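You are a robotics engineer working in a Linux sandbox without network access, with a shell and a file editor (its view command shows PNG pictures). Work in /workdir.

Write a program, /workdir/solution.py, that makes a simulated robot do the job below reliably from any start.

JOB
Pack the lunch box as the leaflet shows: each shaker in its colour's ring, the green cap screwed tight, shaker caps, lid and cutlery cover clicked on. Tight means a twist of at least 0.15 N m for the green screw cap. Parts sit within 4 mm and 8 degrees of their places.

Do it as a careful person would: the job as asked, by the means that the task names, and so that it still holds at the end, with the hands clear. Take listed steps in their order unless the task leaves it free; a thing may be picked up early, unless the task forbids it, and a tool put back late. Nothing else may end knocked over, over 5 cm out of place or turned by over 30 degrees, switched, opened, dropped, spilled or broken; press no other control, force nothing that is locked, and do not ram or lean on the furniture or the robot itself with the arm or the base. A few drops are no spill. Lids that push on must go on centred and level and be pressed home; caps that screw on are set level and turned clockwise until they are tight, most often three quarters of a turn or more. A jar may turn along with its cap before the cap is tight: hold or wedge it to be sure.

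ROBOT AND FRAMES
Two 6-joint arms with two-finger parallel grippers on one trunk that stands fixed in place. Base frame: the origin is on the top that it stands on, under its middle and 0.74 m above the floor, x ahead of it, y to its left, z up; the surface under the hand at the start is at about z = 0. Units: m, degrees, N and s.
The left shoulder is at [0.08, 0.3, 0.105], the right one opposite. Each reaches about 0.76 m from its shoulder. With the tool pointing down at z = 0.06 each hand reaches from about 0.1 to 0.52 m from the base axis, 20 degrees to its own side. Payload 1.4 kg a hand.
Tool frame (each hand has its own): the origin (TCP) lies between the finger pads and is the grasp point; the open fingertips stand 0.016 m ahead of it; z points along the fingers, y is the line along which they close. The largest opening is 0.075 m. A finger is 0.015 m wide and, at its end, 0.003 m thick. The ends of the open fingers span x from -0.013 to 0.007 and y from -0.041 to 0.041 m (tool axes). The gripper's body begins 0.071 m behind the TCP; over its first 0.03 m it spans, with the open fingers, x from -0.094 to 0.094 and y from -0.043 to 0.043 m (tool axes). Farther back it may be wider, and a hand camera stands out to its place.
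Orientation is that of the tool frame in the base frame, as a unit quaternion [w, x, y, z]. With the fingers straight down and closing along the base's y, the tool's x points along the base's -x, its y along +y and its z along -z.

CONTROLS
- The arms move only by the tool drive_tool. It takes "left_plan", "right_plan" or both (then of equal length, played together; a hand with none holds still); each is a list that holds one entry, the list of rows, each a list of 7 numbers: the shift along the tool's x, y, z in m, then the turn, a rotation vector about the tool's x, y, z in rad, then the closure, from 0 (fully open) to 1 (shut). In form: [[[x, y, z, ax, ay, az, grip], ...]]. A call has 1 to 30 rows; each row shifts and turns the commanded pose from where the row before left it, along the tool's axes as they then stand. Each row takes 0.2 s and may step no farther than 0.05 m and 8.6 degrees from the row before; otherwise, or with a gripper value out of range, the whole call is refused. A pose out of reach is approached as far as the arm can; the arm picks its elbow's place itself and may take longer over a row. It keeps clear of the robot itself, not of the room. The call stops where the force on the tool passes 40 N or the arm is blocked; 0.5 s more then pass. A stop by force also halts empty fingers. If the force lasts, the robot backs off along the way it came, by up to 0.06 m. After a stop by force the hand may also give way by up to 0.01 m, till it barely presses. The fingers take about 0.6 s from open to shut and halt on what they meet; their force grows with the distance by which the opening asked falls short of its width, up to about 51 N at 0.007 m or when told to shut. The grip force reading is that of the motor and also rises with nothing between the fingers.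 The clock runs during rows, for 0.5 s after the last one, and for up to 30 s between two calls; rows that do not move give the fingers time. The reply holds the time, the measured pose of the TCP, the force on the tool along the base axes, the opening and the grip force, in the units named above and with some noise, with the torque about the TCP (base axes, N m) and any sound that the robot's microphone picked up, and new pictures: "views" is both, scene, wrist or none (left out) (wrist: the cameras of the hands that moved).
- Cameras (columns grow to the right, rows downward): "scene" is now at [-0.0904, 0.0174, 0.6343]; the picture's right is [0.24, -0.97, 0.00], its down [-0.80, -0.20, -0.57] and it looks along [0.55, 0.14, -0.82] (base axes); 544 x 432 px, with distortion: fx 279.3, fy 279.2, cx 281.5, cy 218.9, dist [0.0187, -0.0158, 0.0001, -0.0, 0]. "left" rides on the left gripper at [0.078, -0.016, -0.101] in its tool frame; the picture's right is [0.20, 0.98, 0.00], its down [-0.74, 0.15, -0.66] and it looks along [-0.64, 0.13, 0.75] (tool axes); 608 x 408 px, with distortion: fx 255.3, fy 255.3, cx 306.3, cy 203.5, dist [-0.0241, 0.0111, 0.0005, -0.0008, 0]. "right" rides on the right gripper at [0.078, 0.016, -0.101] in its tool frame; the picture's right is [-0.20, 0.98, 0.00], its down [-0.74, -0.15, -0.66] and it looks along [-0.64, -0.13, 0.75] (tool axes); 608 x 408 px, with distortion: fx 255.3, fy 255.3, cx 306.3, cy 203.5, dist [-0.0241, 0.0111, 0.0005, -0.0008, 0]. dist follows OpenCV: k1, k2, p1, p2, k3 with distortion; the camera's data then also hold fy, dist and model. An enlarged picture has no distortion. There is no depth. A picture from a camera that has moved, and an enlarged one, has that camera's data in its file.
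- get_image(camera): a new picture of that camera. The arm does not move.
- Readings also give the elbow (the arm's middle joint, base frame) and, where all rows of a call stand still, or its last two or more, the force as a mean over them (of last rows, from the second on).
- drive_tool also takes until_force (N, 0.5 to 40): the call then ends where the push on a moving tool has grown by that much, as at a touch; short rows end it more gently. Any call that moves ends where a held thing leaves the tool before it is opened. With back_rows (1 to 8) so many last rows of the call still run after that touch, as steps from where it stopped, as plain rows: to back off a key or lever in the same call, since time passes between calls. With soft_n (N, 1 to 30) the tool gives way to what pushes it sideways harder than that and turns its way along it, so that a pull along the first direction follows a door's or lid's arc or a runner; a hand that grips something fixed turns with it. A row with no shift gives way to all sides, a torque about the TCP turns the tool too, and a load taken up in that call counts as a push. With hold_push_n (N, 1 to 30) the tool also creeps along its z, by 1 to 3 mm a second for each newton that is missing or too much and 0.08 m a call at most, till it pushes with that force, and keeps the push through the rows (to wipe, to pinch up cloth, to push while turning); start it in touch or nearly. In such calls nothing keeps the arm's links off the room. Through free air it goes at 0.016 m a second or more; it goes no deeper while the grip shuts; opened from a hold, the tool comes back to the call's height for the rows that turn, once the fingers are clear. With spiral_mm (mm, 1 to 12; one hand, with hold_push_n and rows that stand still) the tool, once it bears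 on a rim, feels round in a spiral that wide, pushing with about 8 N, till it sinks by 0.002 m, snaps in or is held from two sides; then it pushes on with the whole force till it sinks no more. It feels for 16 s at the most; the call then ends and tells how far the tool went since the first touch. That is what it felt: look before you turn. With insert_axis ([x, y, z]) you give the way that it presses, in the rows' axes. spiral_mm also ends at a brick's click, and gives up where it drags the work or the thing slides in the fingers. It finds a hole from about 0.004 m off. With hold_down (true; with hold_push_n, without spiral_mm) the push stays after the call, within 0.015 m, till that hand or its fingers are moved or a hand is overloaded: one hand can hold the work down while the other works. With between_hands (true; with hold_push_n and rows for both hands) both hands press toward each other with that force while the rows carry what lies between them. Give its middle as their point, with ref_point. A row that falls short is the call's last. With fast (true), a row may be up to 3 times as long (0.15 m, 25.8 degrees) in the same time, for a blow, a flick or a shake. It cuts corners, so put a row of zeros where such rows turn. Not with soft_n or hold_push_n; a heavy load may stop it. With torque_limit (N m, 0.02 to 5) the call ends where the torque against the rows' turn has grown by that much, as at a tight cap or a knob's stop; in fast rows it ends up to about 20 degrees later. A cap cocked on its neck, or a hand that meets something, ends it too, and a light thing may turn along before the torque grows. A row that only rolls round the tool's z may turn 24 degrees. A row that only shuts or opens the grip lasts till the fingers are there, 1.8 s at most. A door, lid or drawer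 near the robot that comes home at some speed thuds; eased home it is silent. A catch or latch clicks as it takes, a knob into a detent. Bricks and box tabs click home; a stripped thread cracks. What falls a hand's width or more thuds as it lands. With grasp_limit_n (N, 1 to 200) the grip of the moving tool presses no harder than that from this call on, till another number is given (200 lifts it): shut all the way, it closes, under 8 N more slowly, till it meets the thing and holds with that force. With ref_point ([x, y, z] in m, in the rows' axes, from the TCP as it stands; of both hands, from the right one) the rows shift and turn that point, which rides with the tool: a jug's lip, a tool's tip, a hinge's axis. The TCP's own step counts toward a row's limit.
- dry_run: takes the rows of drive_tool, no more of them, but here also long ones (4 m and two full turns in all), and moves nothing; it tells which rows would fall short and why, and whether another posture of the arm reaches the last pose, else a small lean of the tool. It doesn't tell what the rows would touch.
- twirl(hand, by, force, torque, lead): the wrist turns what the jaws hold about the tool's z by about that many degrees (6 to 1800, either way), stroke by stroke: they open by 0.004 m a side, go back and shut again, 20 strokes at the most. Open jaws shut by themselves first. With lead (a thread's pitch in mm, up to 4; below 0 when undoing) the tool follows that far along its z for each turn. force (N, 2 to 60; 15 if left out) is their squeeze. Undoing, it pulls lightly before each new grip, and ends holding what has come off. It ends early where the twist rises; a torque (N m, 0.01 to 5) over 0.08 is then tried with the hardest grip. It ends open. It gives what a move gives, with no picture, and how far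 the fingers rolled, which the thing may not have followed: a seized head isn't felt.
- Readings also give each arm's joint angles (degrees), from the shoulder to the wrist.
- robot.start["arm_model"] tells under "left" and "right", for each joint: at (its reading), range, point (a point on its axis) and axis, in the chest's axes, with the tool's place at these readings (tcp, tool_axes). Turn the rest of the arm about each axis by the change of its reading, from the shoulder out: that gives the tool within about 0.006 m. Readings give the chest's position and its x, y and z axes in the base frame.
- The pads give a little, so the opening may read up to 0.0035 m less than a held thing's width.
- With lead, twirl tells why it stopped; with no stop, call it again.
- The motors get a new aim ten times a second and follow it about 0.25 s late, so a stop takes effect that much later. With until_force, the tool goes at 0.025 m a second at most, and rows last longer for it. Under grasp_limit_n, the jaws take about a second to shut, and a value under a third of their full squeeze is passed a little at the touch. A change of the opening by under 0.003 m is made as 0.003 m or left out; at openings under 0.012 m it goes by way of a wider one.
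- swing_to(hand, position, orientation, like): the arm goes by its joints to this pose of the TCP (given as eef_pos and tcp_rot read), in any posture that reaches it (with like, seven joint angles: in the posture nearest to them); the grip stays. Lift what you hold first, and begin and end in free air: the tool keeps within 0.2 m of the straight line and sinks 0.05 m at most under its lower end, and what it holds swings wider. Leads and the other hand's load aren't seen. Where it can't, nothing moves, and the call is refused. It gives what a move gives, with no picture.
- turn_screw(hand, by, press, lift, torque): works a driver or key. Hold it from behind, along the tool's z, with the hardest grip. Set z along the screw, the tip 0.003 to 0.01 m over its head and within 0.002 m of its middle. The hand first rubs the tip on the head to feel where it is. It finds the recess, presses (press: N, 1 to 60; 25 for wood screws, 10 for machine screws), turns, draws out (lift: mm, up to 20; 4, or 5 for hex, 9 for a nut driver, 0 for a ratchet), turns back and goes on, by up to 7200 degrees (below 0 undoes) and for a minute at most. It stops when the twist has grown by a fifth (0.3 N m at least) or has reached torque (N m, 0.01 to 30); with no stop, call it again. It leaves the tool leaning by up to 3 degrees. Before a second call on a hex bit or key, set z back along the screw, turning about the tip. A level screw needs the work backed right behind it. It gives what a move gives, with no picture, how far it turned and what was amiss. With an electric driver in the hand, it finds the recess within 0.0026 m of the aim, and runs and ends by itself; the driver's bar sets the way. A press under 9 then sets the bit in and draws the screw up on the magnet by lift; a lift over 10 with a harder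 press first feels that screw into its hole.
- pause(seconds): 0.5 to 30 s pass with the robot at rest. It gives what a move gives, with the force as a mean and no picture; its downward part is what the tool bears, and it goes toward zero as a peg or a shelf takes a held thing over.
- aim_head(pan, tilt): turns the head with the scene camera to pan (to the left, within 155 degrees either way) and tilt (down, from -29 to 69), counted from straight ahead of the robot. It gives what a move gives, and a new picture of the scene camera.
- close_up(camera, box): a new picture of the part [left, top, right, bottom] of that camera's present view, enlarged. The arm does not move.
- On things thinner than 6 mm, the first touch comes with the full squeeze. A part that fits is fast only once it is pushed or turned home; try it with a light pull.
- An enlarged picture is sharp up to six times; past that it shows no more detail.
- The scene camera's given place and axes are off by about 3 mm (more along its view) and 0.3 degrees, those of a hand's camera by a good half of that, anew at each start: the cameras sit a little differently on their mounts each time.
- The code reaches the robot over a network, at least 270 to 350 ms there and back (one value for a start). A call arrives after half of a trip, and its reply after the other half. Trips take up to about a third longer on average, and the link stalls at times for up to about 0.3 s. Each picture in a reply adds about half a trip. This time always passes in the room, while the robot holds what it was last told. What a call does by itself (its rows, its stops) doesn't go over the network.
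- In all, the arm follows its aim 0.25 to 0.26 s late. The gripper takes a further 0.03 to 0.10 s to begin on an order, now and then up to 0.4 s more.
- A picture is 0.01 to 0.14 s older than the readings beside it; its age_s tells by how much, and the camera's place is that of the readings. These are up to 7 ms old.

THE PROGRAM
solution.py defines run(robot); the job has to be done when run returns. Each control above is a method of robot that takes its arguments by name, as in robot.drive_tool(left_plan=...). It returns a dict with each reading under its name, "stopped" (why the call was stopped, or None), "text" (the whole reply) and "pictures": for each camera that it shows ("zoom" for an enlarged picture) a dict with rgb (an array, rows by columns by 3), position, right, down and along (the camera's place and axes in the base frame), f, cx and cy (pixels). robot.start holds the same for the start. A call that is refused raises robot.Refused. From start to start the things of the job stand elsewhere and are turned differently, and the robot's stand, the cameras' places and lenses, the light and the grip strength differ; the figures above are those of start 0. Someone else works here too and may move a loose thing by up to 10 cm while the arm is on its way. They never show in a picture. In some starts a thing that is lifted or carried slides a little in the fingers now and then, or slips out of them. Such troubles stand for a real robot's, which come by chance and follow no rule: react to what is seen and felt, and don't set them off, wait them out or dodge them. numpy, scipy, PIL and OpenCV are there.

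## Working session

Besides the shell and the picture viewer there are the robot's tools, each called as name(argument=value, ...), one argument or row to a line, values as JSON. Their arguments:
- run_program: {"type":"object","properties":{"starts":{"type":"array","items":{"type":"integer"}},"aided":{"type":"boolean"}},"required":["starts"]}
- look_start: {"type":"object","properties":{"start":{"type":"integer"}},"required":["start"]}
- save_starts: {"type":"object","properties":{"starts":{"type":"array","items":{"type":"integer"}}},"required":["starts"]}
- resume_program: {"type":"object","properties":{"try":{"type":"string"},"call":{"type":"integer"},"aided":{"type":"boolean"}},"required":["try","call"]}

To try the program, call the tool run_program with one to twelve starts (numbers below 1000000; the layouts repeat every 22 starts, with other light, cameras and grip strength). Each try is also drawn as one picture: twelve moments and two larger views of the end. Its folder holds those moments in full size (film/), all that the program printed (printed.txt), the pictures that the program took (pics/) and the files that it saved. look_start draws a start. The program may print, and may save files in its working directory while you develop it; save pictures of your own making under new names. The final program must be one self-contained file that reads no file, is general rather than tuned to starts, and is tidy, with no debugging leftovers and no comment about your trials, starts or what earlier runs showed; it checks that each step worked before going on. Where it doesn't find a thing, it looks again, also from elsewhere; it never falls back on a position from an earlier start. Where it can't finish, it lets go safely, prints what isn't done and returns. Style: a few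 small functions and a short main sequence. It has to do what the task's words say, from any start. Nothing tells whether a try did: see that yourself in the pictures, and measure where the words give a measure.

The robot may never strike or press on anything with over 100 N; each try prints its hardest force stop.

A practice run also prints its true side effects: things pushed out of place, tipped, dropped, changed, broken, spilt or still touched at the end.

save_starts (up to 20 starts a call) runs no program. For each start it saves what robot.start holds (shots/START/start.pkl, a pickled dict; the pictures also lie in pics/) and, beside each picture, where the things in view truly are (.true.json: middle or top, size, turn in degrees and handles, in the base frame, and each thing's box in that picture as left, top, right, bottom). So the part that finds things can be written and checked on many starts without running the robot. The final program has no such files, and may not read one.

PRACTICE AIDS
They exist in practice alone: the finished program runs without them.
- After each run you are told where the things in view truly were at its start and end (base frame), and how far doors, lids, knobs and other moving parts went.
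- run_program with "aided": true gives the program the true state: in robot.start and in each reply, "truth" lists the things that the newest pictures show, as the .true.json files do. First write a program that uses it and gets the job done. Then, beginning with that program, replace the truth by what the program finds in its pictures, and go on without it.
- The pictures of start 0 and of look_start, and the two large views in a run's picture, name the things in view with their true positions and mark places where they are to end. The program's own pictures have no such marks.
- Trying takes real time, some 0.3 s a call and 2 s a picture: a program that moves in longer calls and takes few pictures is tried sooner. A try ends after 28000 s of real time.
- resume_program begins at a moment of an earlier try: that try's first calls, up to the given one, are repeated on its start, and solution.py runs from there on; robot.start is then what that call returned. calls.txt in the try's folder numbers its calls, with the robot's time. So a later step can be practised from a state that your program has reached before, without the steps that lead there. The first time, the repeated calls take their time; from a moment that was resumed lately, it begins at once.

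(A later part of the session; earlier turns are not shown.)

```bash
cd /workdir; wc -l src/*.py; cat src/l_moves.py
```

```text
    66 src/a_geometry.py
   118 src/b_solids.py
   115 src/c_parts.py
   203 src/d_fit.py
    99 src/e_kin.py
    75 src/f_search.py
   209 src/g_arm.py
   177 src/h_scene.py
   116 src/i_route.py
   115 src/j_calibrate.py
   127 src/k_plan.py
   607 src/l_moves.py
   127 src/m_job.py
  2154 total
# ---------------------------------------------------------------- keeping track of things

def refit(scene, part, view, loose, span, pivot=None):
    """Fits a part to a picture; the box together with its dividers."""
    riders = [other for other in scene.parts.values() if other.carrier is part and other.kind.thin]
    solids = part.kind.solids + [Solid('white', carried(rider.offset, rider.kind.solids[0].points)) for rider in riders]
    return Fit([view], solids, part.pose, loose, span, scene.bodies(part, *riders), pivot, 1500 if part.kind.radius > 70 else 500)


def freedom(part, sideways):
    """How far a part that lies by itself may be from where it is thought to be."""
    if part.fallen:
        return 4, sideways, sideways, 8, 2, 0
    height = 10 if part.adrift else 2.5 if part.kind.soft else 1.2
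    tilt = 0 if part.kind is TOMATO else 4 if part.adrift or part.kind is FRITTATA else 0.3 if part.kind.period else 0
    return sideways, sideways, height, tilt, tilt, 3 if part.kind.period else 0


def locate(scene, part, view):
    """Finds a part in a picture, where it was or else round about, and first what it rides on. Gives how far it was off."""
    expected, root, last = part.pose, part.root, part.root.pose
    fit = refit(scene, root, view, freedom(root, 2 * root.doubt), max(2 + 2 * root.doubt, 10 if root.kind in (BOX, LID) else 6))
    if fit.score < 0.7:  # In an unusual posture the arm misjudges its height.
        wide = refit(scene, root, view, np.maximum(freedom(root, 7), (0, 0, 6, 0, 0, 0)), 12)
        note('  wide', root.name, round(fit.score, 2), round(wide.score, 2), twist(inv(root.pose) @ wide.pose).round(1))
        fit = wide if wide.score > fit.score + 0.12 else fit
    if fit.score < (0.85 if root.adrift else 0.65) and (at := pick_out(scene, root, [view], 0, root.pose[:2, 3], 140)) is not None:
        note('  search', root.name, round(fit.score, 2), fit.count, twist(inv(root.pose) @ at).round(1))
        root.put(at)
        fit = max(fit, refit(scene, root, view, freedom(root, 3), 4), key=lambda each: each.score)
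    if fit.score < (0.48 if apart(fit.pose, last) < 8 else 0.62) or fit.count < 25:
        note('  lost', root.name, round(fit.score, 2), fit.count)
        root.put(last)
        root.ghosts.append(last)
        root.lose()
        raise Trouble(f'the {root.name} is not where it was')
    root.put(fit.pose)
    root.doubt = 1.5
    note('  locate', root.name, round(fit.score, 2), fit.count, twist(inv(expected) @ part.pose).round(1))
    if part is not root:
        part.put(refit(scene, part, view, (0.5, 0.5, 0.3, 0, 0, 0), 2).pose, part.carrier)
    return norm((part.pose - expected)[:3, 3])


def keep_up(scene, view):
    """Follows the loose things in a picture that someone has moved."""
    for part in scene.loose():
        if part.known and not part.kind.thin and in_sight(view, part, 300):
            fit = refit(scene, part, view, freedom(part, 2 * part.doubt), 2 + 2 * part.doubt)
            if fit.score < 0.35 and fit.count > 25 and (at := pick_out(scene, part, [view], SURE, part.pose[:2, 3], 120)) is not None:
                note('  moved', part.name, round(fit.score, 2), twist(inv(part.pose) @ at).round(1))
                part.put(at)
                part.doubt = 3


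def check_hold(scene, part):
    """Finds how a part lies in the fingers. Gives whether the picture bears that out."""
    arm, kind = part.carrier, part.kind
    view = arm.look(part.hem if kind.radius < 70 else None)
    tilts = (1, 2, 1) if kind.height > 20 or kind.period else (0, 0, 0)
    loose = (2.5, 0.8, 0, 0, 0, 0) if kind is TOMATO else (2.5, 0.8, 2.5, *tilts)
    fit = refit(scene, part, view, loose, 5, arm.pose)
    if fit.score < 0.7:
        wide = refit(scene, part, view, np.multiply(loose, (3, 1, 3, 1, 4, 1)), 12, arm.pose)
        fit = wide if wide.score > max(fit.score + 0.2, 0.65) else fit
    if not kind.period and not kind.soft and norm(fit.pose[:3, 3] - view.eye) < norm(part.pose[:3, 3] - view.eye) - 1:
        fit = refit(scene, part, view, (2.5, 0.8, 0.3, *tilts), 5, arm.pose @ turn(y=-38))  # Nothing slides toward the camera.
    scene.robot.keep(view, part, fit)
    note('  in hand', part.name, round(fit.score, 2), fit.count, twist(inv(arm.pose) @ fit.pose @ inv(part.offset)).round(1))
    if fit.score > 0.45:
        part.put(fit.pose, arm)
    return fit.score > 0.45 or kind is TOMATO


def slid(part):
    """How far along a held part the fingers are from where its hold has them."""
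    return inv(part.offset)[0, 3] - part.hold.grasp[0, 3]


def sight_along(scene, part):
    """Finds a held divider by its top edge and near end. Gives whether its line is as it was, as it isn't after a slide."""
    arm, before, fits = part.carrier, part.pose, []
    corner = np.array([-part.kind.half, 0, part.kind.height])
    view = arm.look(carried(before, corner + [(x, 0, z) for x in (-12, 45) for z in (0, -36)]))
    for along in (0, 14, -14, 28, 42):
        if not fits or fits[-1].score < 0.8:
            part.put(before @ shift(x=along), arm)
            for loose, span in (((0, 1, 0, 0.3, 0, 0.5), 4), ((6, 0, 0, 0, 0, 0), 12), ((1, 0.5, 0, 0.3, 0, 0.5), 3)):
                fit = refit(scene, part, view, loose, span, before @ shift(*part.hold.grasp[:3, 3]))
                part.put(fit.pose, arm)
            fits.append(fit)
    fit = max(fits, key=lambda each: each.score)
    part.put(fit.pose if fit.score > 0.5 else before, arm)
    along, aside, _ = carried(inv(before) @ fit.pose, corner) - corner
    scene.robot.keep(view, part, fit, before)
    note('  along', part.name, round(fit.score, 2), fit.count, round(along, 2), round(aside, 2), twist(inv(before) @ fit.pose).round(1), [round(each.score, 2) for each in fits])
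    return fit.score > 0.6 and abs(aside) < 0.5 and abs(slid(part)) < 12


def blur(scene, arm, part, tool):
    """How loosely a picture taken with the tool at this pose would pin a part down."""
    view, held = copy(arm.frame), held_by(scene, arm)
    view.pose = tool @ arm.mount
    view.screens = hand_bodies(tool, arm.opening) + ([(held.kind.solids, tool @ held.offset)] if held else [])
    outline = Outline(view, part.kind.solids[:1], part.pose, most=150)
    if outline.coloured.sum() < 15:
        return np.inf
    slope = outline.misses(part.pose)[1][outline.coloured]
    doubt = np.diag(inv(slope.T @ slope * min(20 / len(slope), 0.5) + np.diag([0.1, 0.1, 1, 5, 5, 1])))
    return np.sqrt(doubt[0] + doubt[1] + doubt[5] * np.radians(part.kind.radius) ** 2 * bool(part.kind.period))


def look_at(scene, arm, part, above, onward=SINK):
    """A picture of a part from a pose over it, or from the best pose near by if that one shows it badly."""
    best, middle = (blur(scene, arm, part, above) if ease(scene, arm, above, arm.gape) > 0 else np.inf, above), level(above)
    note('  blur', part.name, round(best[0], 2))
    if best[0] > (1 if part.kind.thin else 1.7):
        attitudes = [inv(middle) @ above] + [turn(x=180)] * (not held_by(scene, arm))
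        tools = [middle @ turn(z=spin) @ shift(*aside) @ attitude for attitude in attitudes for spin in (0, 40, -40, 80, -80)
                 for aside in product((0, -50, 60, 150), (0, 70, -70, 150, -150), (15, 70))]
        gaps = room(scene, tools, *outfit(scene, arm), held_by(scene, arm))
        options = [(blur(scene, arm, part, tool) + norm(twist(inv(above) @ tool)) / 500, tool)
                   for tool, gap in zip(tools, gaps) if gap > 10 and ease(scene, arm, tool, arm.gape) > 3]
        best = min([best, *options], key=lambda option: option[0])
        note('  side view', round(best[0], 2), twist(inv(middle) @ best[1] @ inv(above) @ middle).round())
    travel(scene, arm, best[1], onward=onward)
    view = arm.look()
    keep_up(scene, view)
    return view


def shown(scene, view, places):
    """Which of some places a picture shows."""
    view = copy(view)
    view.screens = [*view.screens, *scene.bodies(), (STAND, np.eye(4))]
    return view.inside(view.pixels(places)) & ~view.hidden(places)


def beneath(camera, places):
    """Which of some places a camera looks steeply down on. Seen from aside, a white thing in shade looks like the table."""
    return norm(places[:, :2] - camera[:2, 3], axis=1) < 0.55 * camera[2, 3]


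def comb(scene, parts, views):
    """Looks the table over from the hands till some parts are found, first where no picture shows it yet."""
    places = np.array([(x, y, 15) for x in range(-110, 700, 25) for y in range(-900, 1000, 25)])
    places = places[(scene.beyond(places) < 120) & within_reach(places) & vacant(scene.bodies(), places)]
    worth = np.where(np.any([shown(scene, view, places) for view in views], 0), 1.0, 40.0)
    options = [(arm, tool, seen & beneath(tool @ arm.mount, places)) for arm in scene.arms for _, tool, seen in perches(scene, arm, places)]
    for _ in range(min(len(options), 24)):
        arm, tool, seen = options.pop(np.argmax([seen @ worth for _, _, seen in options]))
        with suppress(Trouble):
            arm.closure = 0.0
            travel(scene, arm, tool)
        views.append(arm.look())
        worth *= np.where(seen, np.where(shown(scene, views[-1], places), 0.2, 0.6), 1)
        find(scene, parts, views[-1:], 0.1, views[-1].eye[:2], 250)
        note('  comb', arm.hand, tool[:3, 3].round(), (worth > 9).sum(), [part.known for part in parts if not part.known or len(parts) < 3])
        if all(part.known for part in parts):
            return


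def seek(scene, parts):
    """Finds those of some parts that are missing: from the head, with the arms in two postures, then from the hands.
    A find that isn't clear counts only when there is no better one."""
    def missing():
        return [part for part in parts if not part.known]

    views = survey(scene, missing(), [PARKED, TUCKED]) if missing() else []
    if missing():
        comb(scene, missing(), views)
    find(scene, parts, views, -0.1, *scene.zone)
    if missing():
        raise Trouble('not found: ' + ', '.join(part.name for part in missing()))


# ---------------------------------------------------------------- picking up and putting down

def poise(scene, part, at, hold):
    """The tool's pose for a hold on a part at a pose, and the pose clear above that."""
    cost, tool = stance(scene, part, at, hold)
    if cost > 130:
        raise Trouble(f'the {hold.arm.hand} hand cannot get there with the {part.name}')
    return tool, shift(z=headroom(scene, part, at)) @ tool


def widest(scene, part, hold, tool):
    """The opening that leaves the fingers most play between a part and what is round it."""
    def play(opening):
        gap = room(scene, [tool, shift(z=12) @ tool], *hand_points(hold.arm.hand, opening), part).min()
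        guard = min(crowding(hold.arm.solve(shift(z=up) @ tool), opening) for up in (0, 20, 40))
        return min(gap + 2.5, guard - 2, (opening - hold.width) / 2) + 0.03 * opening

    return max(np.minimum(hold.gape + np.arange(0, 13, 2), WIDEST), key=play)


def approach(scene, part, hold):
    """Brings the open hand over a part, following it if it has been moved. Gives the tool's pose for the grip."""
    arm, off = hold.arm, np.inf
    for _ in range(6):
        tool, above = poise(scene, part, part.steady, hold)
        if off > 15:
            arm.closure = 1 - min(hold.gape + 25, WIDEST) / WIDEST
            off = locate(scene, part, look_at(scene, arm, part, above))
            continue
        arm.closure = 1 - widest(scene, part, hold, tool) / WIDEST
        travel(scene, arm, above, 1.5)
        if part.kind.thin or blur(scene, arm, part, arm.pose) > 3:
            return tool
        before = part.steady
        off = locate(scene, part, arm.look(part.hem if part.kind.radius < 70 else None))
        if off < 3:
            return part.steady @ inv(before) @ tool
    raise Trouble(f'the {part.name} does not keep its place')


def has(hold):
    """Whether the fingers feel something that fits a hold."""
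    return hold.arm.clench > 0.7 and hold.arm.opening > max(hold.width - 4.5, 1.2)


def attach(scene, part, hold, tool):
    """Counts a part as held, by fingers that were to close at the pose `tool`."""
    miss = inv(hold.arm.pose) @ tool
    part.carrier, part.offset, part.hold, part.adrift = hold.arm, shift(miss[0, 3], 0, miss[2, 3]) @ inv(hold.grasp), hold, False
    if part.kind.thin:
        sight_along(scene, part)


def clasp(part, hold):
    """Shuts the fingers on a part. On a soft one they are sent no farther than its width, as a step begun in touch would
    bruise it. They pass that width by more or less, so they open and try again till they feel enough."""
    if not part.kind.soft:
        return hold.arm.grip(0, part.kind.force)
    for count in range(13):
        hold.arm.grip(hold.width - 0.7 * max(count - 8, 0), part.kind.force)
        note('  clasp', count, round(hold.arm.opening, 1), hold.arm.clench)
        if hold.arm.clench > max((part.kind is FRITTATA) * (3 - 0.2 * count), 1.5):
            return
        hold.arm.grip(hold.gape + (3, 1, 0)[count % 3], part.kind.force)


def take(scene, part, hold):
    """Takes hold of a part where it lies."""
    arm = hold.arm
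    part.failures.append((arm.hand, hold.tilt))
    tool = approach(scene, part, hold)
    down = arm.settle(tool, part.kind.soft) < 4.5
    if down:
        arm.relax()
        clasp(part, hold)
    note('  grasp', part.name, twist(inv(tool) @ arm.pose).round(1), 'opening', round(arm.opening, 1), hold.width, arm.clench)
    if not down or not has(hold) or arm.opening > hold.width + (4 if part.kind is FRITTATA else 2.5) + abs(hold.sway) / 2:
        arm.relax()
        arm.grip(max(hold.gape + 4, arm.opening))
        arm.slide(shift(z=headroom(scene, part, part.pose)) @ tool)
        raise Trouble(f'the fingers missed the {part.name}')
    part.failures.pop()
    part.origin = part.pose if part.fallen else level(part.pose)
    attach(scene, part, hold, tool)


def fetch(scene, part, hold):
    """Picks a part up and lifts it clear."""
    take(scene, part, hold)
    hold.arm.slide(shift(z=headroom(scene, part, part.pose)) @ hold.arm.tool(hold.arm.goal))
    if not has(hold):
        raise Trouble(f'the {part.name} has slipped out')


def let_go(scene, part, carrier=None):
    """Opens the fingers a little and draws them up."""
    arm = part.carrier
    arm.relax()
    part.put(part.pose, carrier)
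    arm.grip(part.hold.gape, part.kind.force)
    arm.slide(shift(z=headroom(scene, part, part.pose)) @ arm.tool(arm.goal))


def set_down(scene, part, spot):
    """Puts a held part down."""
    arm = part.carrier
    tool, above = poise(scene, part, spot, part.hold)
< truncated lines 299-320 >
...down)
    arm.settle(shift(z=-8) @ down)
    arm.press(8)
    arm.relax()
    tool = level(part.pose, 0) @ hold.grasp
    arm.grip(13)
    tool = shift(z=arm.settle(shift(z=-30) @ tool) - 30 + part.kind.pads[0] - 0.5) @ tool
    note('  table', (tool @ inv(hold.grasp))[2, 3].round(1))
    arm.relax()
    arm.slide(shift(z=6) @ tool, 4)
    arm.settle(tool)
    arm.grip(0, part.kind.force)
    if not has(hold):
        raise Trouble(f'the {part.name} has fallen over')
    attach(scene, part, hold, tool)
    arm.slide(shift(z=headroom(scene, part, part.pose)) @ tool)


def free_hands(scene, but=None):
    """After trouble: puts back what a hand still holds, and gives up as lost what it doesn't hold any more."""
    for arm in scene.arms:
        if part := held_by(scene, arm):
            arm.relax()
            if not has(part.hold):
                part.lose(0)
                arm.grip(WIDEST)
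            elif part is not but:
                set_down(scene, part, part.origin)


def draw_near(scene, part):
    """Draws a part that no hand can take toward the nearer arm, with the shut fingertips pressing on the edge of its top."""
    arm = min(scene.arms, key=lambda each: norm(part.pose[:3, 3] - foot(each.hand)))
    top, options = np.maximum(part.kind.solids[0].points.max(0) - (14, 12, 0), 0), []
    spots = carried(part.pose, [top * (i, j, 1) for i, j in product((-1, 0, 1), repeat=2) if i or j])
    for spot in sorted(spots, key=lambda each: norm(each - foot(arm.hand)))[:4]:
        outward = heading(spot - foot(arm.hand))
        for tilt, roll, veer, far in product((25, 35, 45, 52, 58), (0, 90, -90), (0, 20, -20, 40, -40), (110, 75, 45)):
            tool = pose(spot, (0, 0, outward)) @ turn(y=-tilt) @ DOWN @ pose((0, 0, -16), (0, 0, roll))
            pull = turn(z=outward + veer) @ shift(x=-far) @ turn(z=-outward - veer)
            tools = [shift(z=35) @ tool, shift(z=-4) @ tool, pull @ tool]
            if min(ease(scene, arm, each, 0) for each in tools) > 2:
                gap = min(room(scene, tools, *hand_points(arm.hand, 0), part).min(),
                          room(scene, [pull @ part.pose @ shift(z=3)], part.kind.hem * (1, 1, 0), np.full(len(part.kind.hem), 2), part)[0])
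                tried = sum(norm(twist(inv(old) @ tools[0])) < 20 for old in part.pulls)
                lever = abs(np.cross(pull[:3, 3], spot - part.pose[:3, 3])[2]) / far
                cost = tilt / 10 + abs(veer) / 20 - far / 15 + lever / 20 + 2 * max(8 - gap, 0) + 3 * tried
                options += [(cost, tools[0], pull)] * bool(gap > 1)
    if not options or part.kind.thin or part.kind.height > part.kind.radius:
        part.ghosts += [part.pose] if part.doubt > 5 else []
        part.lose()
        raise Trouble(f'no hand can get at the {part.name}')
    _, above, pull = min(options, key=lambda option: option[0])
    before = level(part.pose)
    note('draw', _, arm.solve(above).round(), above[:3, 3].round(), pull[:2, 3].round())
    if locate(scene, part, look_at(scene, arm, part, above)) < 15:
        above = level(part.pose) @ inv(before) @ above
        arm.grip(0, 50)
        travel(scene, arm, above, 3)
        arm.slide(shift(z=-35) @ above, 4)
        arm.press(6)
        arm.slide(pull @ arm.tool(arm.goal), 6)
        arm.relax()
        arm.slide(shift(z=40) @ arm.tool(arm.goal))
        part.put(pull @ part.pose)
        part.failures.clear()
        part.pulls.append(above)
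        locate(scene, part, look_at(scene, arm, part, arm.tool(arm.goal)))


def shove_plan(scene, cost):
    """A hold on the box and a pose to slide it to by that hold, where it costs clearly less than now; or None."""
    box = scene['box']
    inside = [part for part in scene.parts.values() if part.root is box]
    start, takes = level(box.pose, 0), rated(scene, box, level(box.pose, 0), holds(scene, box))
    moves = np.array(list(product(range(-108, 109, 12), range(-108, 109, 12), range(-100, 101, 10))))
    moves = moves[norm(moves[:, :2], axis=1) < 115]
    costs = cost(np.array([start @ pose((x, y, 0), (0, 0, angle)) for x, y, angle in moves])) + 0.1 * norm(moves, axis=1)
    rim = np.concatenate([np.c_[BOX.solids[0].rim(80)[0], np.full(80, z)] for z in (5, 16)])
    least = min(room(scene, [start], rim, np.zeros(len(rim)), *inside)[0], 8) - 1
    for x, y, angle in moves[np.argsort(costs)[:(costs < 0.7 * cost(start[None])[0]).sum()]]:
        way = np.array([start @ pose((share * x, share * y, 0), (0, 0, share * angle)) for share in np.linspace(1, 0, 9)])
        if all(room(scene, part, rim, np.zeros(len(rim)), *inside).min() > gap for part, gap in ((way[:1], 12), (way, least))):
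            for _, hold in takes[:8]:
                tools = way @ hold.grasp
                if min(ease(scene, hold.arm, tool, hold.gape) for tool in [shift(z=35) @ tools[0], *tools]) > 2 and \
                        room(scene, tools, *hand_points(hold.arm.hand, hold.gape), *inside).min() > 5:
                    return hold, way[0]


def make_room(scene, places):
    """Slides the box by its wall, if places in it lie too near an arm's foot or too far from both."""
    box = scene['box']

    def awkward(poses):
        points = places @ poses[:, :3, :3].transpose(0, 2, 1) + poses[:, None, :3, 3]
        return np.min([stretch(arm, points, 190, 400) for arm in scene.arms], 0).max(1)

    if awkward(box.pose[None])[0] > 28 and (found := shove_plan(scene, awkward)):
        (hold, end), start = found, box.pose
        note('room', twist(inv(start) @ end).round(), awkward(np.array([start, end])).round(), hold.arm.hand, hold.tilt)
        take(scene, box, hold)
        try:
            if apart(box.pose, start) < 10:
                way = twist(inv(level(box.pose)) @ level(end, box.pose[2, 3] + 0.5))
                hold.arm.follow([hold.arm.solve(level(box.pose) @ pose(share * way[:3], share * way[3:]) @ inv(box.offset))
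                                 for share in np.linspace(0, 1, 40)[1:]])
        finally:
            let_go(scene, box)
        box.put(level(box.pose, 0))
        box.doubt = 3


# ---------------------------------------------------------------- fitting parts

UNGUIDED = (FRITTATA, ICE_PACK)  # No ring, seat or groove leads these to their places.


def slant(part, target):
    """The direction in which a part goes in at first."""
    return target[:3, :3] @ (-6.6 * part.kind.thin, 0, -10)


def aim_at(scene, part, step):
    """Carries a part over its place and measures both. Gives the part's target, turned as suits the hand."""
    arm, base = part.carrier, scene[step.base]
    for _ in range(4):
        tool, above = poise(scene, part, base.pose @ step.offset, part.hold)
        offset = inv(base.pose) @ tool @ inv(part.hold.grasp)
        view = look_at(scene, arm, base.root, above, slant(part, base.pose @ offset))
        if not has(part.hold) or not part.kind.thin and not check_hold(scene, part):
            raise Trouble(f'the {part.name} has slipped in the fingers')
        before = base.pose
        off = locate(scene, base, view)
        if part.kind in (LID, COVER) and off < 5:
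            base.put(before)
        if off < 15:
            if not part.kind.thin or sight_along(scene, part):
                return base.pose @ offset
            regrip(scene, part)
    raise Trouble(f'the {part.name} cannot be lined up with the {base.name}')


def proud(part, target):
    """How high a held part stands above its target."""
    return part.pose[2, 3] - target[2, 3]


def rest(scene, part, target):
    """Whether a part is down, or the fingertips are if they stand out beneath it."""
    return proud(part, target) + min(carried(inv(part.offset), PAD)[:, 2].min(), 0) < 4.5


def seat(scene, part, target):
    """Presses a part into its slots or its ring. On the ring's rim it feels for the way in."""
    arm = part.carrier
    if proud(part, target) > 4 and not part.kind.thin:
        arm.feel()
        note('  felt', twist(inv(target) @ part.pose).round(1))
        check_hold(scene, part)
    for force in (6, 12):
        if proud(part, target) > 1:
            arm.press(force)
    return proud(part, target) < 4 and lean(part.pose) < 8


def push_home(part, target):
    """Presses a part harder and harder, unless it stands on a rim. Gives whether it has snapped."""
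    arm = part.carrier
    with suppress(Trouble):
        for force in (8, 14, 20, 26, 31, 36, 42):
            if arm.snapped or not -12 < proud(part, target) < (12 if force == 8 else 4.5):
                break
            arm.press(force)
            note('  press', force, twist(inv(target) @ part.pose).round(1), arm.load)
    return arm.snapped


def click(scene, part, target):
    """Presses a part on till it snaps. If it doesn't, the hand feels for the way in and presses again."""
    if not push_home(part, target):
        part.carrier.relax()
        if proud(part, target) < 12:
            part.carrier.feel()
            note('  felt', twist(inv(target) @ part.pose).round(1))
    return push_home(part, target)


def stroke(part, target, grasp, force):
    """Turns a held cap once under a push, and takes a new grip for the next turn. Gives the torque that it took."""
    arm, torque = part.carrier, 0
    with suppress(Trouble):
        arm.press(force)
        arm.slide(target @ turn(z=-STROKE) @ grasp, 4)
        torque = arm.torque
        note('  turn', force, arm.torque, round(twist(arm.pose @ inv(arm.tool(arm.goal)))[5], 2), twist(inv(target) @ part.pose).round(1), arm.robot.last[arm.hand + '_contact_force'])
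    return torque


def screw(scene, part, target):
    """Screws a cap on in short strokes, pressing so that its pot stays put, till the wrist feels that it is tight."""
    arm, torques = part.carrier, [0, 0]
    arm.press(5)
    if proud(part, target) > 8:
        return False
    grasp = shift(z=1.5) @ inv(level(part.pose)) @ arm.pose
    for count in range(18):
        torques.append(stroke(part, target, grasp, 26 if torques[-1] > 0.12 or count > 11 else 14))
        if min(torques[-2:]) > 0.13 and torques[-1] > 0.28 or min(torques[-4:]) > 0.16:
            return True
        arm.relax()
        arm.grip(part.hold.width + 7)
        arm.slide(target @ turn(z=STROKE) @ grasp, 8)
        arm.grip(0, part.kind.force)
    return False


def lower(part, tools):
    """Takes the tool that holds a part through some poses and toward the last. Gives whether it wasn't held up on the way."""
    arm = part.carrier
    for tool in tools[:-1]:
        arm.slide(tool, 3)
        note('    at', twist(inv(tool) @ arm.pose).round(1))
        if arm.pose[2, 3] > tool[2, 3] + 9:
            return False
    arm.settle(tools[-1], part.kind.soft)
    return True


def astray(scene, step):
    """How far a picture shows a part that is down but still held to lie beside its place, if nothing guides it there."""
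    part, base = scene[step.part], scene[step.base]
    if part.kind in UNGUIDED:
        view = part.carrier.look()
        box = refit(scene, base, view, freedom(base, 2), 9)
        place = box.pose @ step.offset
        fit = Fit([view], part.kind.solids, shift(z=0.3 - proud(part, place)) @ part.pose, (2, 2, 0.6, 1.5, 1.5, 2), 6, scene.bodies(part))
        note('  astray', round(box.score, 2), round(fit.score, 2), twist(inv(place) @ fit.pose)[:3].round(1), twist(inv(base.pose) @ box.pose).round(1))
        if min(box.score, fit.score) > 0.6:
            return (fit.pose - place)[:2, 3]
    return np.zeros(2)


def insert(scene, part, step):
    """Lowers a held part into its place and makes it fast. Tries again where it catches on a rim or lands beside it."""
    arm, trim = part.carrier, np.zeros(2)
    for attempt, nudge in enumerate((0, 0, 1.4, -1.4)):
        target = shift(*trim) @ aim_at(scene, part, step) @ shift(y=nudge * (part.kind.thin or part.kind in (SPOON, FORK)))
        tools = [target @ offset @ inv(part.offset) for offset in (*way_in(part.kind), shift())]
        above = shift(z=max(target[2, 3] + headroom(scene, part, target) - (tools[0] @ part.offset)[2, 3], 0)) @ tools[0]
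        travel(scene, arm, above, 0.8, slant(part, target))
        arm.snapped = False
        if lower(part, tools) and step.finish(scene, part, target):
            note('  down', twist(inv(target) @ part.pose).round(1), twist(inv(scene[step.base].pose @ step.offset) @ part.pose)[:3].round(1))
            off = astray(scene, step)
            if norm(off) < (2.1, 2.6, np.inf, np.inf)[attempt]:
                return
            trim = 0.8 * (trim + (part.pose - target)[:2, 3] - off)
        note('  caught', twist(inv(target) @ part.pose).round(1))
        arm.relax()
        arm.slide(above)
        scene[step.base].root.doubt = 4
        if part.kind.thin:
            regrip(scene, part)
    part.failures.append((arm.hand, part.hold.tilt))
    raise Trouble(f'the {part.name} does not go into its place')


def measure(scene, step, views):
    """Where the clearest of some pictures shows a part that has been put in, and whether that is off its place."""
    part, base = scene[step.part], scene[step.base]
    loose = np.array([2.5, 2.5, 1, 2, 2, 4]) * (1, 1, 1, part.kind is not TOMATO, part.kind is not TOMATO, part.kind.period > 0)
    at, score = part.pose, None
    for view in views:
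        guess = at if score and score > 0.6 else part.pose
        flat, free = (Fit([view], part.kind.solids, guess, loose * (1, 1, play, play, play, 1), span, scene.bodies(part))
                      for play, span in ((0.25, 4.5), (1, 8)))
        fit = free if free.score > flat.score + 0.07 else flat  # A shaded end can pass for a raised one.
        if fit.count >= 25 and (score is None or fit.score > score - 0.05):
            at, score = fit.pose, fit.score
    place = part.like(base.pose @ step.offset)
    at = shift(z=max(place[2, 3] - at[2, 3], 0)) @ at
    off = twist(inv(place) @ at)
    note('  verify', part.name, score and round(score, 2), fit.count, off.round(1), twist(inv(base.pose @ step.offset) @ at)[:2].round(1))
    far, askew = (3.1, 6.5) if part.kind in UNGUIDED else (4.6, 8)
    return at, score is not None and (score < 0.35 or norm(off[:2]) > far or off[2] > 3.8 or norm(off[3:]) > askew)


def verify(scene, step):
    """Looks at a part with the hand that put it in, and counts it as loose again if it isn't in its place."""
    part, base = scene[step.part], scene[step.base]
    view = look_at(scene, part.hold.arm, part, base.pose @ part.lookout)
    locate(scene, base, view)
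    at, amiss = measure(scene, step, [view])
    if amiss:
        at, amiss = measure(scene, step, [view, part.hold.arm.look(part.hem)])
    if amiss:
        scene.done.discard(part.name)
        part.put(at)
        part.adrift, part.doubt = proud(part, base.pose @ step.offset) > 2.5 or lean(at) > 3, 4
        raise Trouble(f'the {part.name} does not sit right')
    if step.finish is rest:
        part.put(level(at, (base.pose @ step.offset)[2, 3]), base)
```

```bash
cd /workdir; cat src/m_job.py src/k_plan.py
```

```text
# ---------------------------------------------------------------- the job

# What goes where, in the leaflet's order: the part, its base, its pose on the base, and how it is made fast.
Step = namedtuple('Step', 'part base offset finish')
STEPS = [
    Step('long divider', 'box', shift(z=FLOOR), seat),
    Step('short divider', 'box', pose((0, 0, FLOOR), (0, 0, 90)), seat),
    Step('frittata 1', 'box', shift(-81.5, -ROW, FLOOR), rest),
    Step('frittata 2', 'box', shift(-30.5, -ROW, FLOOR), rest),
    Step('ice pack', 'box', shift(-55.75, ROW, FLOOR), rest),
    *(Step(f'tomato {k + 1}', 'box', shift(x, -ROW, FLOOR), rest) for k, x in enumerate(SEATS_X)),
    Step('pepper shaker', 'box', shift(PEPPER_X, ROW, FLOOR), seat),
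    Step('salt shaker', 'box', shift(SALT_X, ROW, FLOOR), seat),
    Step('pot', 'box', shift(POT_X, ROW, FLOOR), seat),
    Step('black cap', 'pepper shaker', shift(z=36), click),
    Step('white cap', 'salt shaker', shift(z=36), click),
    Step('green cap', 'pot', shift(z=34), screw),
    Step('lid', 'box', shift(z=34), click),
    Step('spoon', 'lid', shift(0, 13.3, 25), rest),
    Step('fork', 'lid', shift(0, -13.3, 25), rest),
    Step('cover', 'lid', shift(z=32.5), click),
]


def get_ready(scene):
    """Finds the things, and measures the arms' errors on them."""
    survey(scene, scene.parts.values(), [PARKED])
    scene.stake_out()
    scene['box'].period = 180
    for arm in scene.arms:
        calibrate(scene, arm)
    with suppress(Trouble):
        seek(scene, scene.loose())


def inspect(scene, base):
    """Looks from the head whether what lies loose in a base is still in its place, and closer where it seems not to be."""
    for arm in scene.arms:
        stow(scene, arm, PARKED)
    view, = head_view(scene, heading(base.pose[:, 3] - HEAD), lambda whole: [whole.crop(base.hem)])
    before, base.doubt = base.pose, 5
    moved = locate(scene, base, view) > 15
    doubtful = [step for step in STEPS if step.base == base.name and step.finish is rest and measure(scene, step, [view])[1]]
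    base.put(base.pose if moved else before)
    base.doubt = 7 if moved else 2
    for step in doubtful:
        verify(scene, step)


def bring(scene, step):
    """Gets a part into a hand that can take it to its place, by way of the table if it needs another hold."""
    part, base = scene[step.part], scene[step.base]
    for _ in range(5):
        hold, spot = plan(scene, part, base.pose @ step.offset)
        if hold is None or part.kind in (LID, COVER) and part.failures and stretch(hold.arm, part.pose[:, 3], 0, 480):
            draw_near(scene, part)
            continue
        if part.kind in (LID, COVER) and spot is None:  # In the hand it will hide most of its base.
            locate(scene, base, look_at(scene, hold.arm, base, poise(scene, part, base.pose @ step.offset, hold)[1]))
        fetch(scene, part, hold)
        if spot is None:
            return
        set_down(scene, part, spot)
    raise Trouble(f'the {part.name} needs too many holds')


def pack(scene, step):
    """Takes one part to its place."""
    part, base = scene[step.part], scene[step.base]
    if part.carrier not in scene.arms:
        if part.kind in (LID, COVER):
            inspect(scene, base)
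        elif base.kind is BOX:
            make_room(scene, np.array([each.offset[:3, 3] for each in STEPS if each.base == 'box' and each.part not in scene.done]))
        bring(scene, step)
    insert(scene, part, step)
    let_go(scene, part, base)
    part.put(part.like(base.pose @ step.offset), base)
    scene.done.add(part.name)
    if part.kind is LID:
        part.put(base.pose @ step.offset)
        base.put(base.pose, part)
    elif step.finish in (rest, seat):
        part.lookout = inv(base.pose) @ part.hold.arm.tool(part.hold.arm.goal)
        verify(scene, step)


def work(scene):
    """Does the steps in their order, each again after trouble, till all are done or one has failed too often."""
    troubles = []
    while (step := next((step for step in STEPS if step.part not in scene.done), None)) and troubles.count(step.part) < 10:
        note('---', step.part, '#', scene.robot.n)
        for arm in scene.arms:
            arm.aim = None
        try:
            free_hands(scene, scene[step.part].kind.thin and troubles.count(step.part) % 4 < 3 and scene[step.part])
            seek(scene, [scene[step.base].root, scene[step.part]])
            pack(scene, step)
            scene.robot.mark(scene, step)
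        except Exception as trouble:
            note(*[] if isinstance(trouble, Trouble) else [__import__('traceback').format_exc()])
            print('Trouble:', trouble)
            troubles.append(step.part)


def finish(scene):
    """Empties the hands, takes them clear, and tells what is left."""
    for _ in range(3):
        try:
            free_hands(scene)
            for arm in scene.arms:
                stow(scene, arm)
            break
        except Exception as trouble:
            print('Trouble:', trouble)
    left = [step.part for step in STEPS if step.part not in scene.done]
    print('Not done: ' + ', '.join(left) if left else 'The lunch box is packed.')


def run(robot):
    scene = Scene(robot)
    try:
        get_ready(scene)
        work(scene)
    except Exception as trouble:
        print('Trouble:', trouble)
    finish(scene)
# ---------------------------------------------------------------- choosing how to hold things

# `grasp` is the tool's pose in the thing's frame. It leans by `tilt` along the jaws and by `sway` across them.
Hold = namedtuple('Hold', 'arm grasp width gape tilt sway')
STROKE = 30


def holds(scene, part, tilts=(0, 12, -12, 24, -24, 35, -35, 45, -45, -55), sways=None):
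    """The ways to hold a part, each with its cost. A ball takes any lean, anything else is set askew by a sway."""
    (low, high), ball = part.kind.pads, part.kind is TOMATO
    for tilt, sway in product(tilts, sways or ((0, 13, -13) if ball else (0,))):
        axes = turn(y=-tilt) @ DOWN
        x, _, z = carried(axes, PAD).T
        middle = x[z - z.min() < high - low].mean()
        if part.fallen:  # The fingertips have to stay above the table.
            middle = max(middle, x.max() + 2 - part.kind.half) if tilt > 0 else min(middle, x.min() - 2 + part.kind.half)
        pad = pose((0, 0, (low + high) / 2), (sway, 0, 0)) @ shift(-middle, 0, (low - high) / 2 - z.min())
        for (angle, along, across, width), arm in product(part.kind.holds, scene.arms):
            cost = (tilt / 15) ** 2 + (sway / (15 if ball else 7)) ** 2 + 5 * part.failures.count((arm.hand, tilt))
            gape = width + 5 + (0 if ball else abs(sway) / 2)
            yield cost, Hold(arm, turn(z=angle) @ shift(along, across) @ pad @ axes, width, gape, tilt, sway)


def headroom(scene, part, at):
    """How far a part has to rise from a pose to be clear over all that is near."""
    near = [other for other in scene.parts.values() if other is not part and other.known and other.kind is not LEAFLET
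            and apart(other.pose, at) < other.kind.radius + part.kind.radius + 20]
    return max([other.pose[2, 3] + other.kind.height + 10 - at[2, 3] for other in near] + [part.kind.height - part.kind.pads[0] + 18, 30])


def way_in(kind):
    """The poses, from its target, that a part goes through. A divider dips its near end in and pushes the box along by
    it, which leaves room for the far end."""
    return [shift(-kind.half - out, 0, up) @ turn(y=-np.degrees(dip / kind.half)) @ shift(kind.half)
            for out, up, dip in ((-6, 43.4, 12), (3.5, 29, 12), (8, 28, 1), (3, 6, 0)) if kind.thin]


def strain(part, hold, joints):
    """The cost of pressing a part on in a posture. The robot stops where the command leads the tool by about 140 mm,
    or where the command meets its guard."""
    hand, aim = hold.arm.hand, joints + hold.arm.lead(joints, 30)
    give = norm((tool_at(hand, aim) - tool_at(hand, joints))[:3, 3])
    return np.clip(give - 100, 0, 50) ** 2 / 60 + np.clip(5 - crowding(aim, hold.width), 0, 30) + (not part.kind.period) * (hold.tilt / 11) ** 2


def stance(scene, part, at, hold):
    """Of the tool poses for a hold on a part at a pose, the best: its cost and the pose."""
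    rise = headroom(scene, part, at)
    pressed = part.kind in (BLACK_CAP, WHITE_CAP, GREEN_CAP, LID, COVER) and at[2, 3] > 25
    extras = [turn(z=-STROKE), turn(z=STROKE)] if part.kind is GREEN_CAP and pressed else way_in(part.kind)[:2]
    options = []
    for spin in np.arange(0, 360, part.kind.period or 15):
        tool = at @ turn(z=spin) @ hold.grasp
        if ease(scene, hold.arm, tool, hold.gape) > 1:
            tools = [shift(z=up) @ tool for up in (0, 8, 20, rise)] + [at @ turn(z=spin) @ extra @ hold.grasp for extra in extras]
            spare = min(ease(scene, hold.arm, each, hold.gape) for each in (tool, *tools[3:]))
            if spare > 1:
                joints = hold.arm.solve(tool)
                cramped = max(2 - spare / 5, 0) ** 2 + max(4 - spare, 0) ** 2
                options.append((cramped + (joints[5] / 150) ** 2 + (pressed and strain(part, hold, joints)), tools))
    if not options:
        return np.inf, None
    costs, tools = (np.array(column) for column in zip(*options))
    gaps = room(scene, np.concatenate(tools), *hand_points(hold.arm.hand, hold.gape), part).reshape(len(tools), -1).min(1)
    costs += np.maximum(8 - gaps, 0) ** 2 / 6 + np.maximum(1.5 - gaps, 0) ** 2 * 5
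    return costs.min(), tools[costs.argmin(), 0]


def rated(scene, part, at, options):
    """Pairs of cost and hold, with the cost of a stance at a pose added; the best first."""
    options = [(cost + stance(scene, part, at, hold)[0], hold) for cost, hold in options]
    return sorted((option for option in options if option[0] < 100), key=lambda option: option[0])


def free_spots(scene, part):
    """The poses on the table where a part would lie well clear of all others."""
    spots = np.array([pose((x, y, 0), (0, 0, angle)) for x in range(100, 520, 20) for y in range(-460, 720, 20)
                      for angle in np.arange(0, part.kind.period or 1, 30)])
    outline = part.kind.hem[:len(part.kind.hem) // 2]
    spots = spots[[scene.beyond(carried(spot, outline)).max() < 20 for spot in spots]]
    points = np.concatenate([outline * (share, share, 0) + (0, 0, 17) for share in (1, 0.65, 0.25)])
    gaps = [room(scene, batch, points, np.full(len(points), 16), part) for batch in np.array_split(spots, len(spots) // 100)]
    return spots[np.concatenate(gaps) > 0]


def stretch(arm, points, least, most):
    """How far some points lie nearer to an arm or farther from it than is handy."""
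    distance = norm(points[..., :2] - foot(arm.hand)[:2], axis=-1)
    return np.maximum(least - distance, 0) + np.maximum(distance - most, 0)


def turn_round(scene, part):
    """A hold from above on a fallen part, and a spot to lay it on with its top toward that arm, which can then stand it up."""
    spots = free_spots(scene, part)
    for _, hold in rated(scene, part, part.pose, holds(scene, part, (60, -70, 75, 90, -90, 105, -110, 125, -125)))[:3]:
        awkward = stretch(hold.arm, spots[:, :3, 3], 370, 430) + 0.1 * norm(spots[:, :2, 3] - part.pose[:2, 3], axis=1)
        for spot, veer in product(spots[np.argsort(awkward)[:40:4]], (0, 40, -40, 80, -80)):
            spot = spot @ turn(z=heading(foot(hold.arm.hand) - spot[:3, 3]) + veer) @ part.kind.toppled
            if stance(scene, part, spot, hold)[0] < 8 and rated(scene, part, spot, holds(scene, part, (45, -45))):
                return hold, spot
    return None, None


def plan(scene, part, target):
    """How to take a part to a target: the hold, if there is one, and the spot where it first has to be put down for
    another, if any."""
    takes, gives = (rated(scene, part, at, holds(scene, part)) for at in (part.steady, target))
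    if not gives:
        raise Trouble(f'no hand can get at the place of the {part.name}')
    best = [(cost, hold, None) for cost, hold in rated(scene, part, target, takes)[:1]] or [(np.inf, None, None)]
    if part.fallen and (not takes or takes[0][0] > 40):
        return turn_round(scene, part)
    if not takes and not part.kind.thin and part.kind not in (LID, COVER):
        takes = rated(scene, part, part.steady, holds(scene, part, sways=(14, -14, 26, -26)))
    if not takes:
        return None, None
    if best[0][0] > takes[0][0] + gives[0][0] + 8 and not part.kind.thin:
        spots = free_spots(scene, part)
        awkward = sum(stretch(each[0][1].arm, spots[:, :3, 3], 250, 370) for each in (takes, gives))
        for count, spot in enumerate(spots[np.argsort(awkward + 0.05 * norm(spots[:, :2, 3] - target[:2, 3], axis=1))[:1200:4]]):
            if count >= 15 and min(option[0] for option in best) < takes[0][0] + gives[0][0] + 18 + count / 3:
                break
            if (first := rated(scene, part, spot, takes[:4])) and (second := rated(scene, part, spot, gives[:4])):
                best.append((first[0][0] + second[0][0] + 8, first[0][1], spot))
    cost, hold, spot = min(best, key=lambda option: option[0])
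    note('plan', part.name, round(cost, 1), hold and (hold.arm.hand, hold.tilt + hold.sway / 100), None if spot is None else twist(spot)[[0, 1, 5]].round(), round(takes[0][0], 1), round(gives[0][0], 1))
    return hold, spot
```

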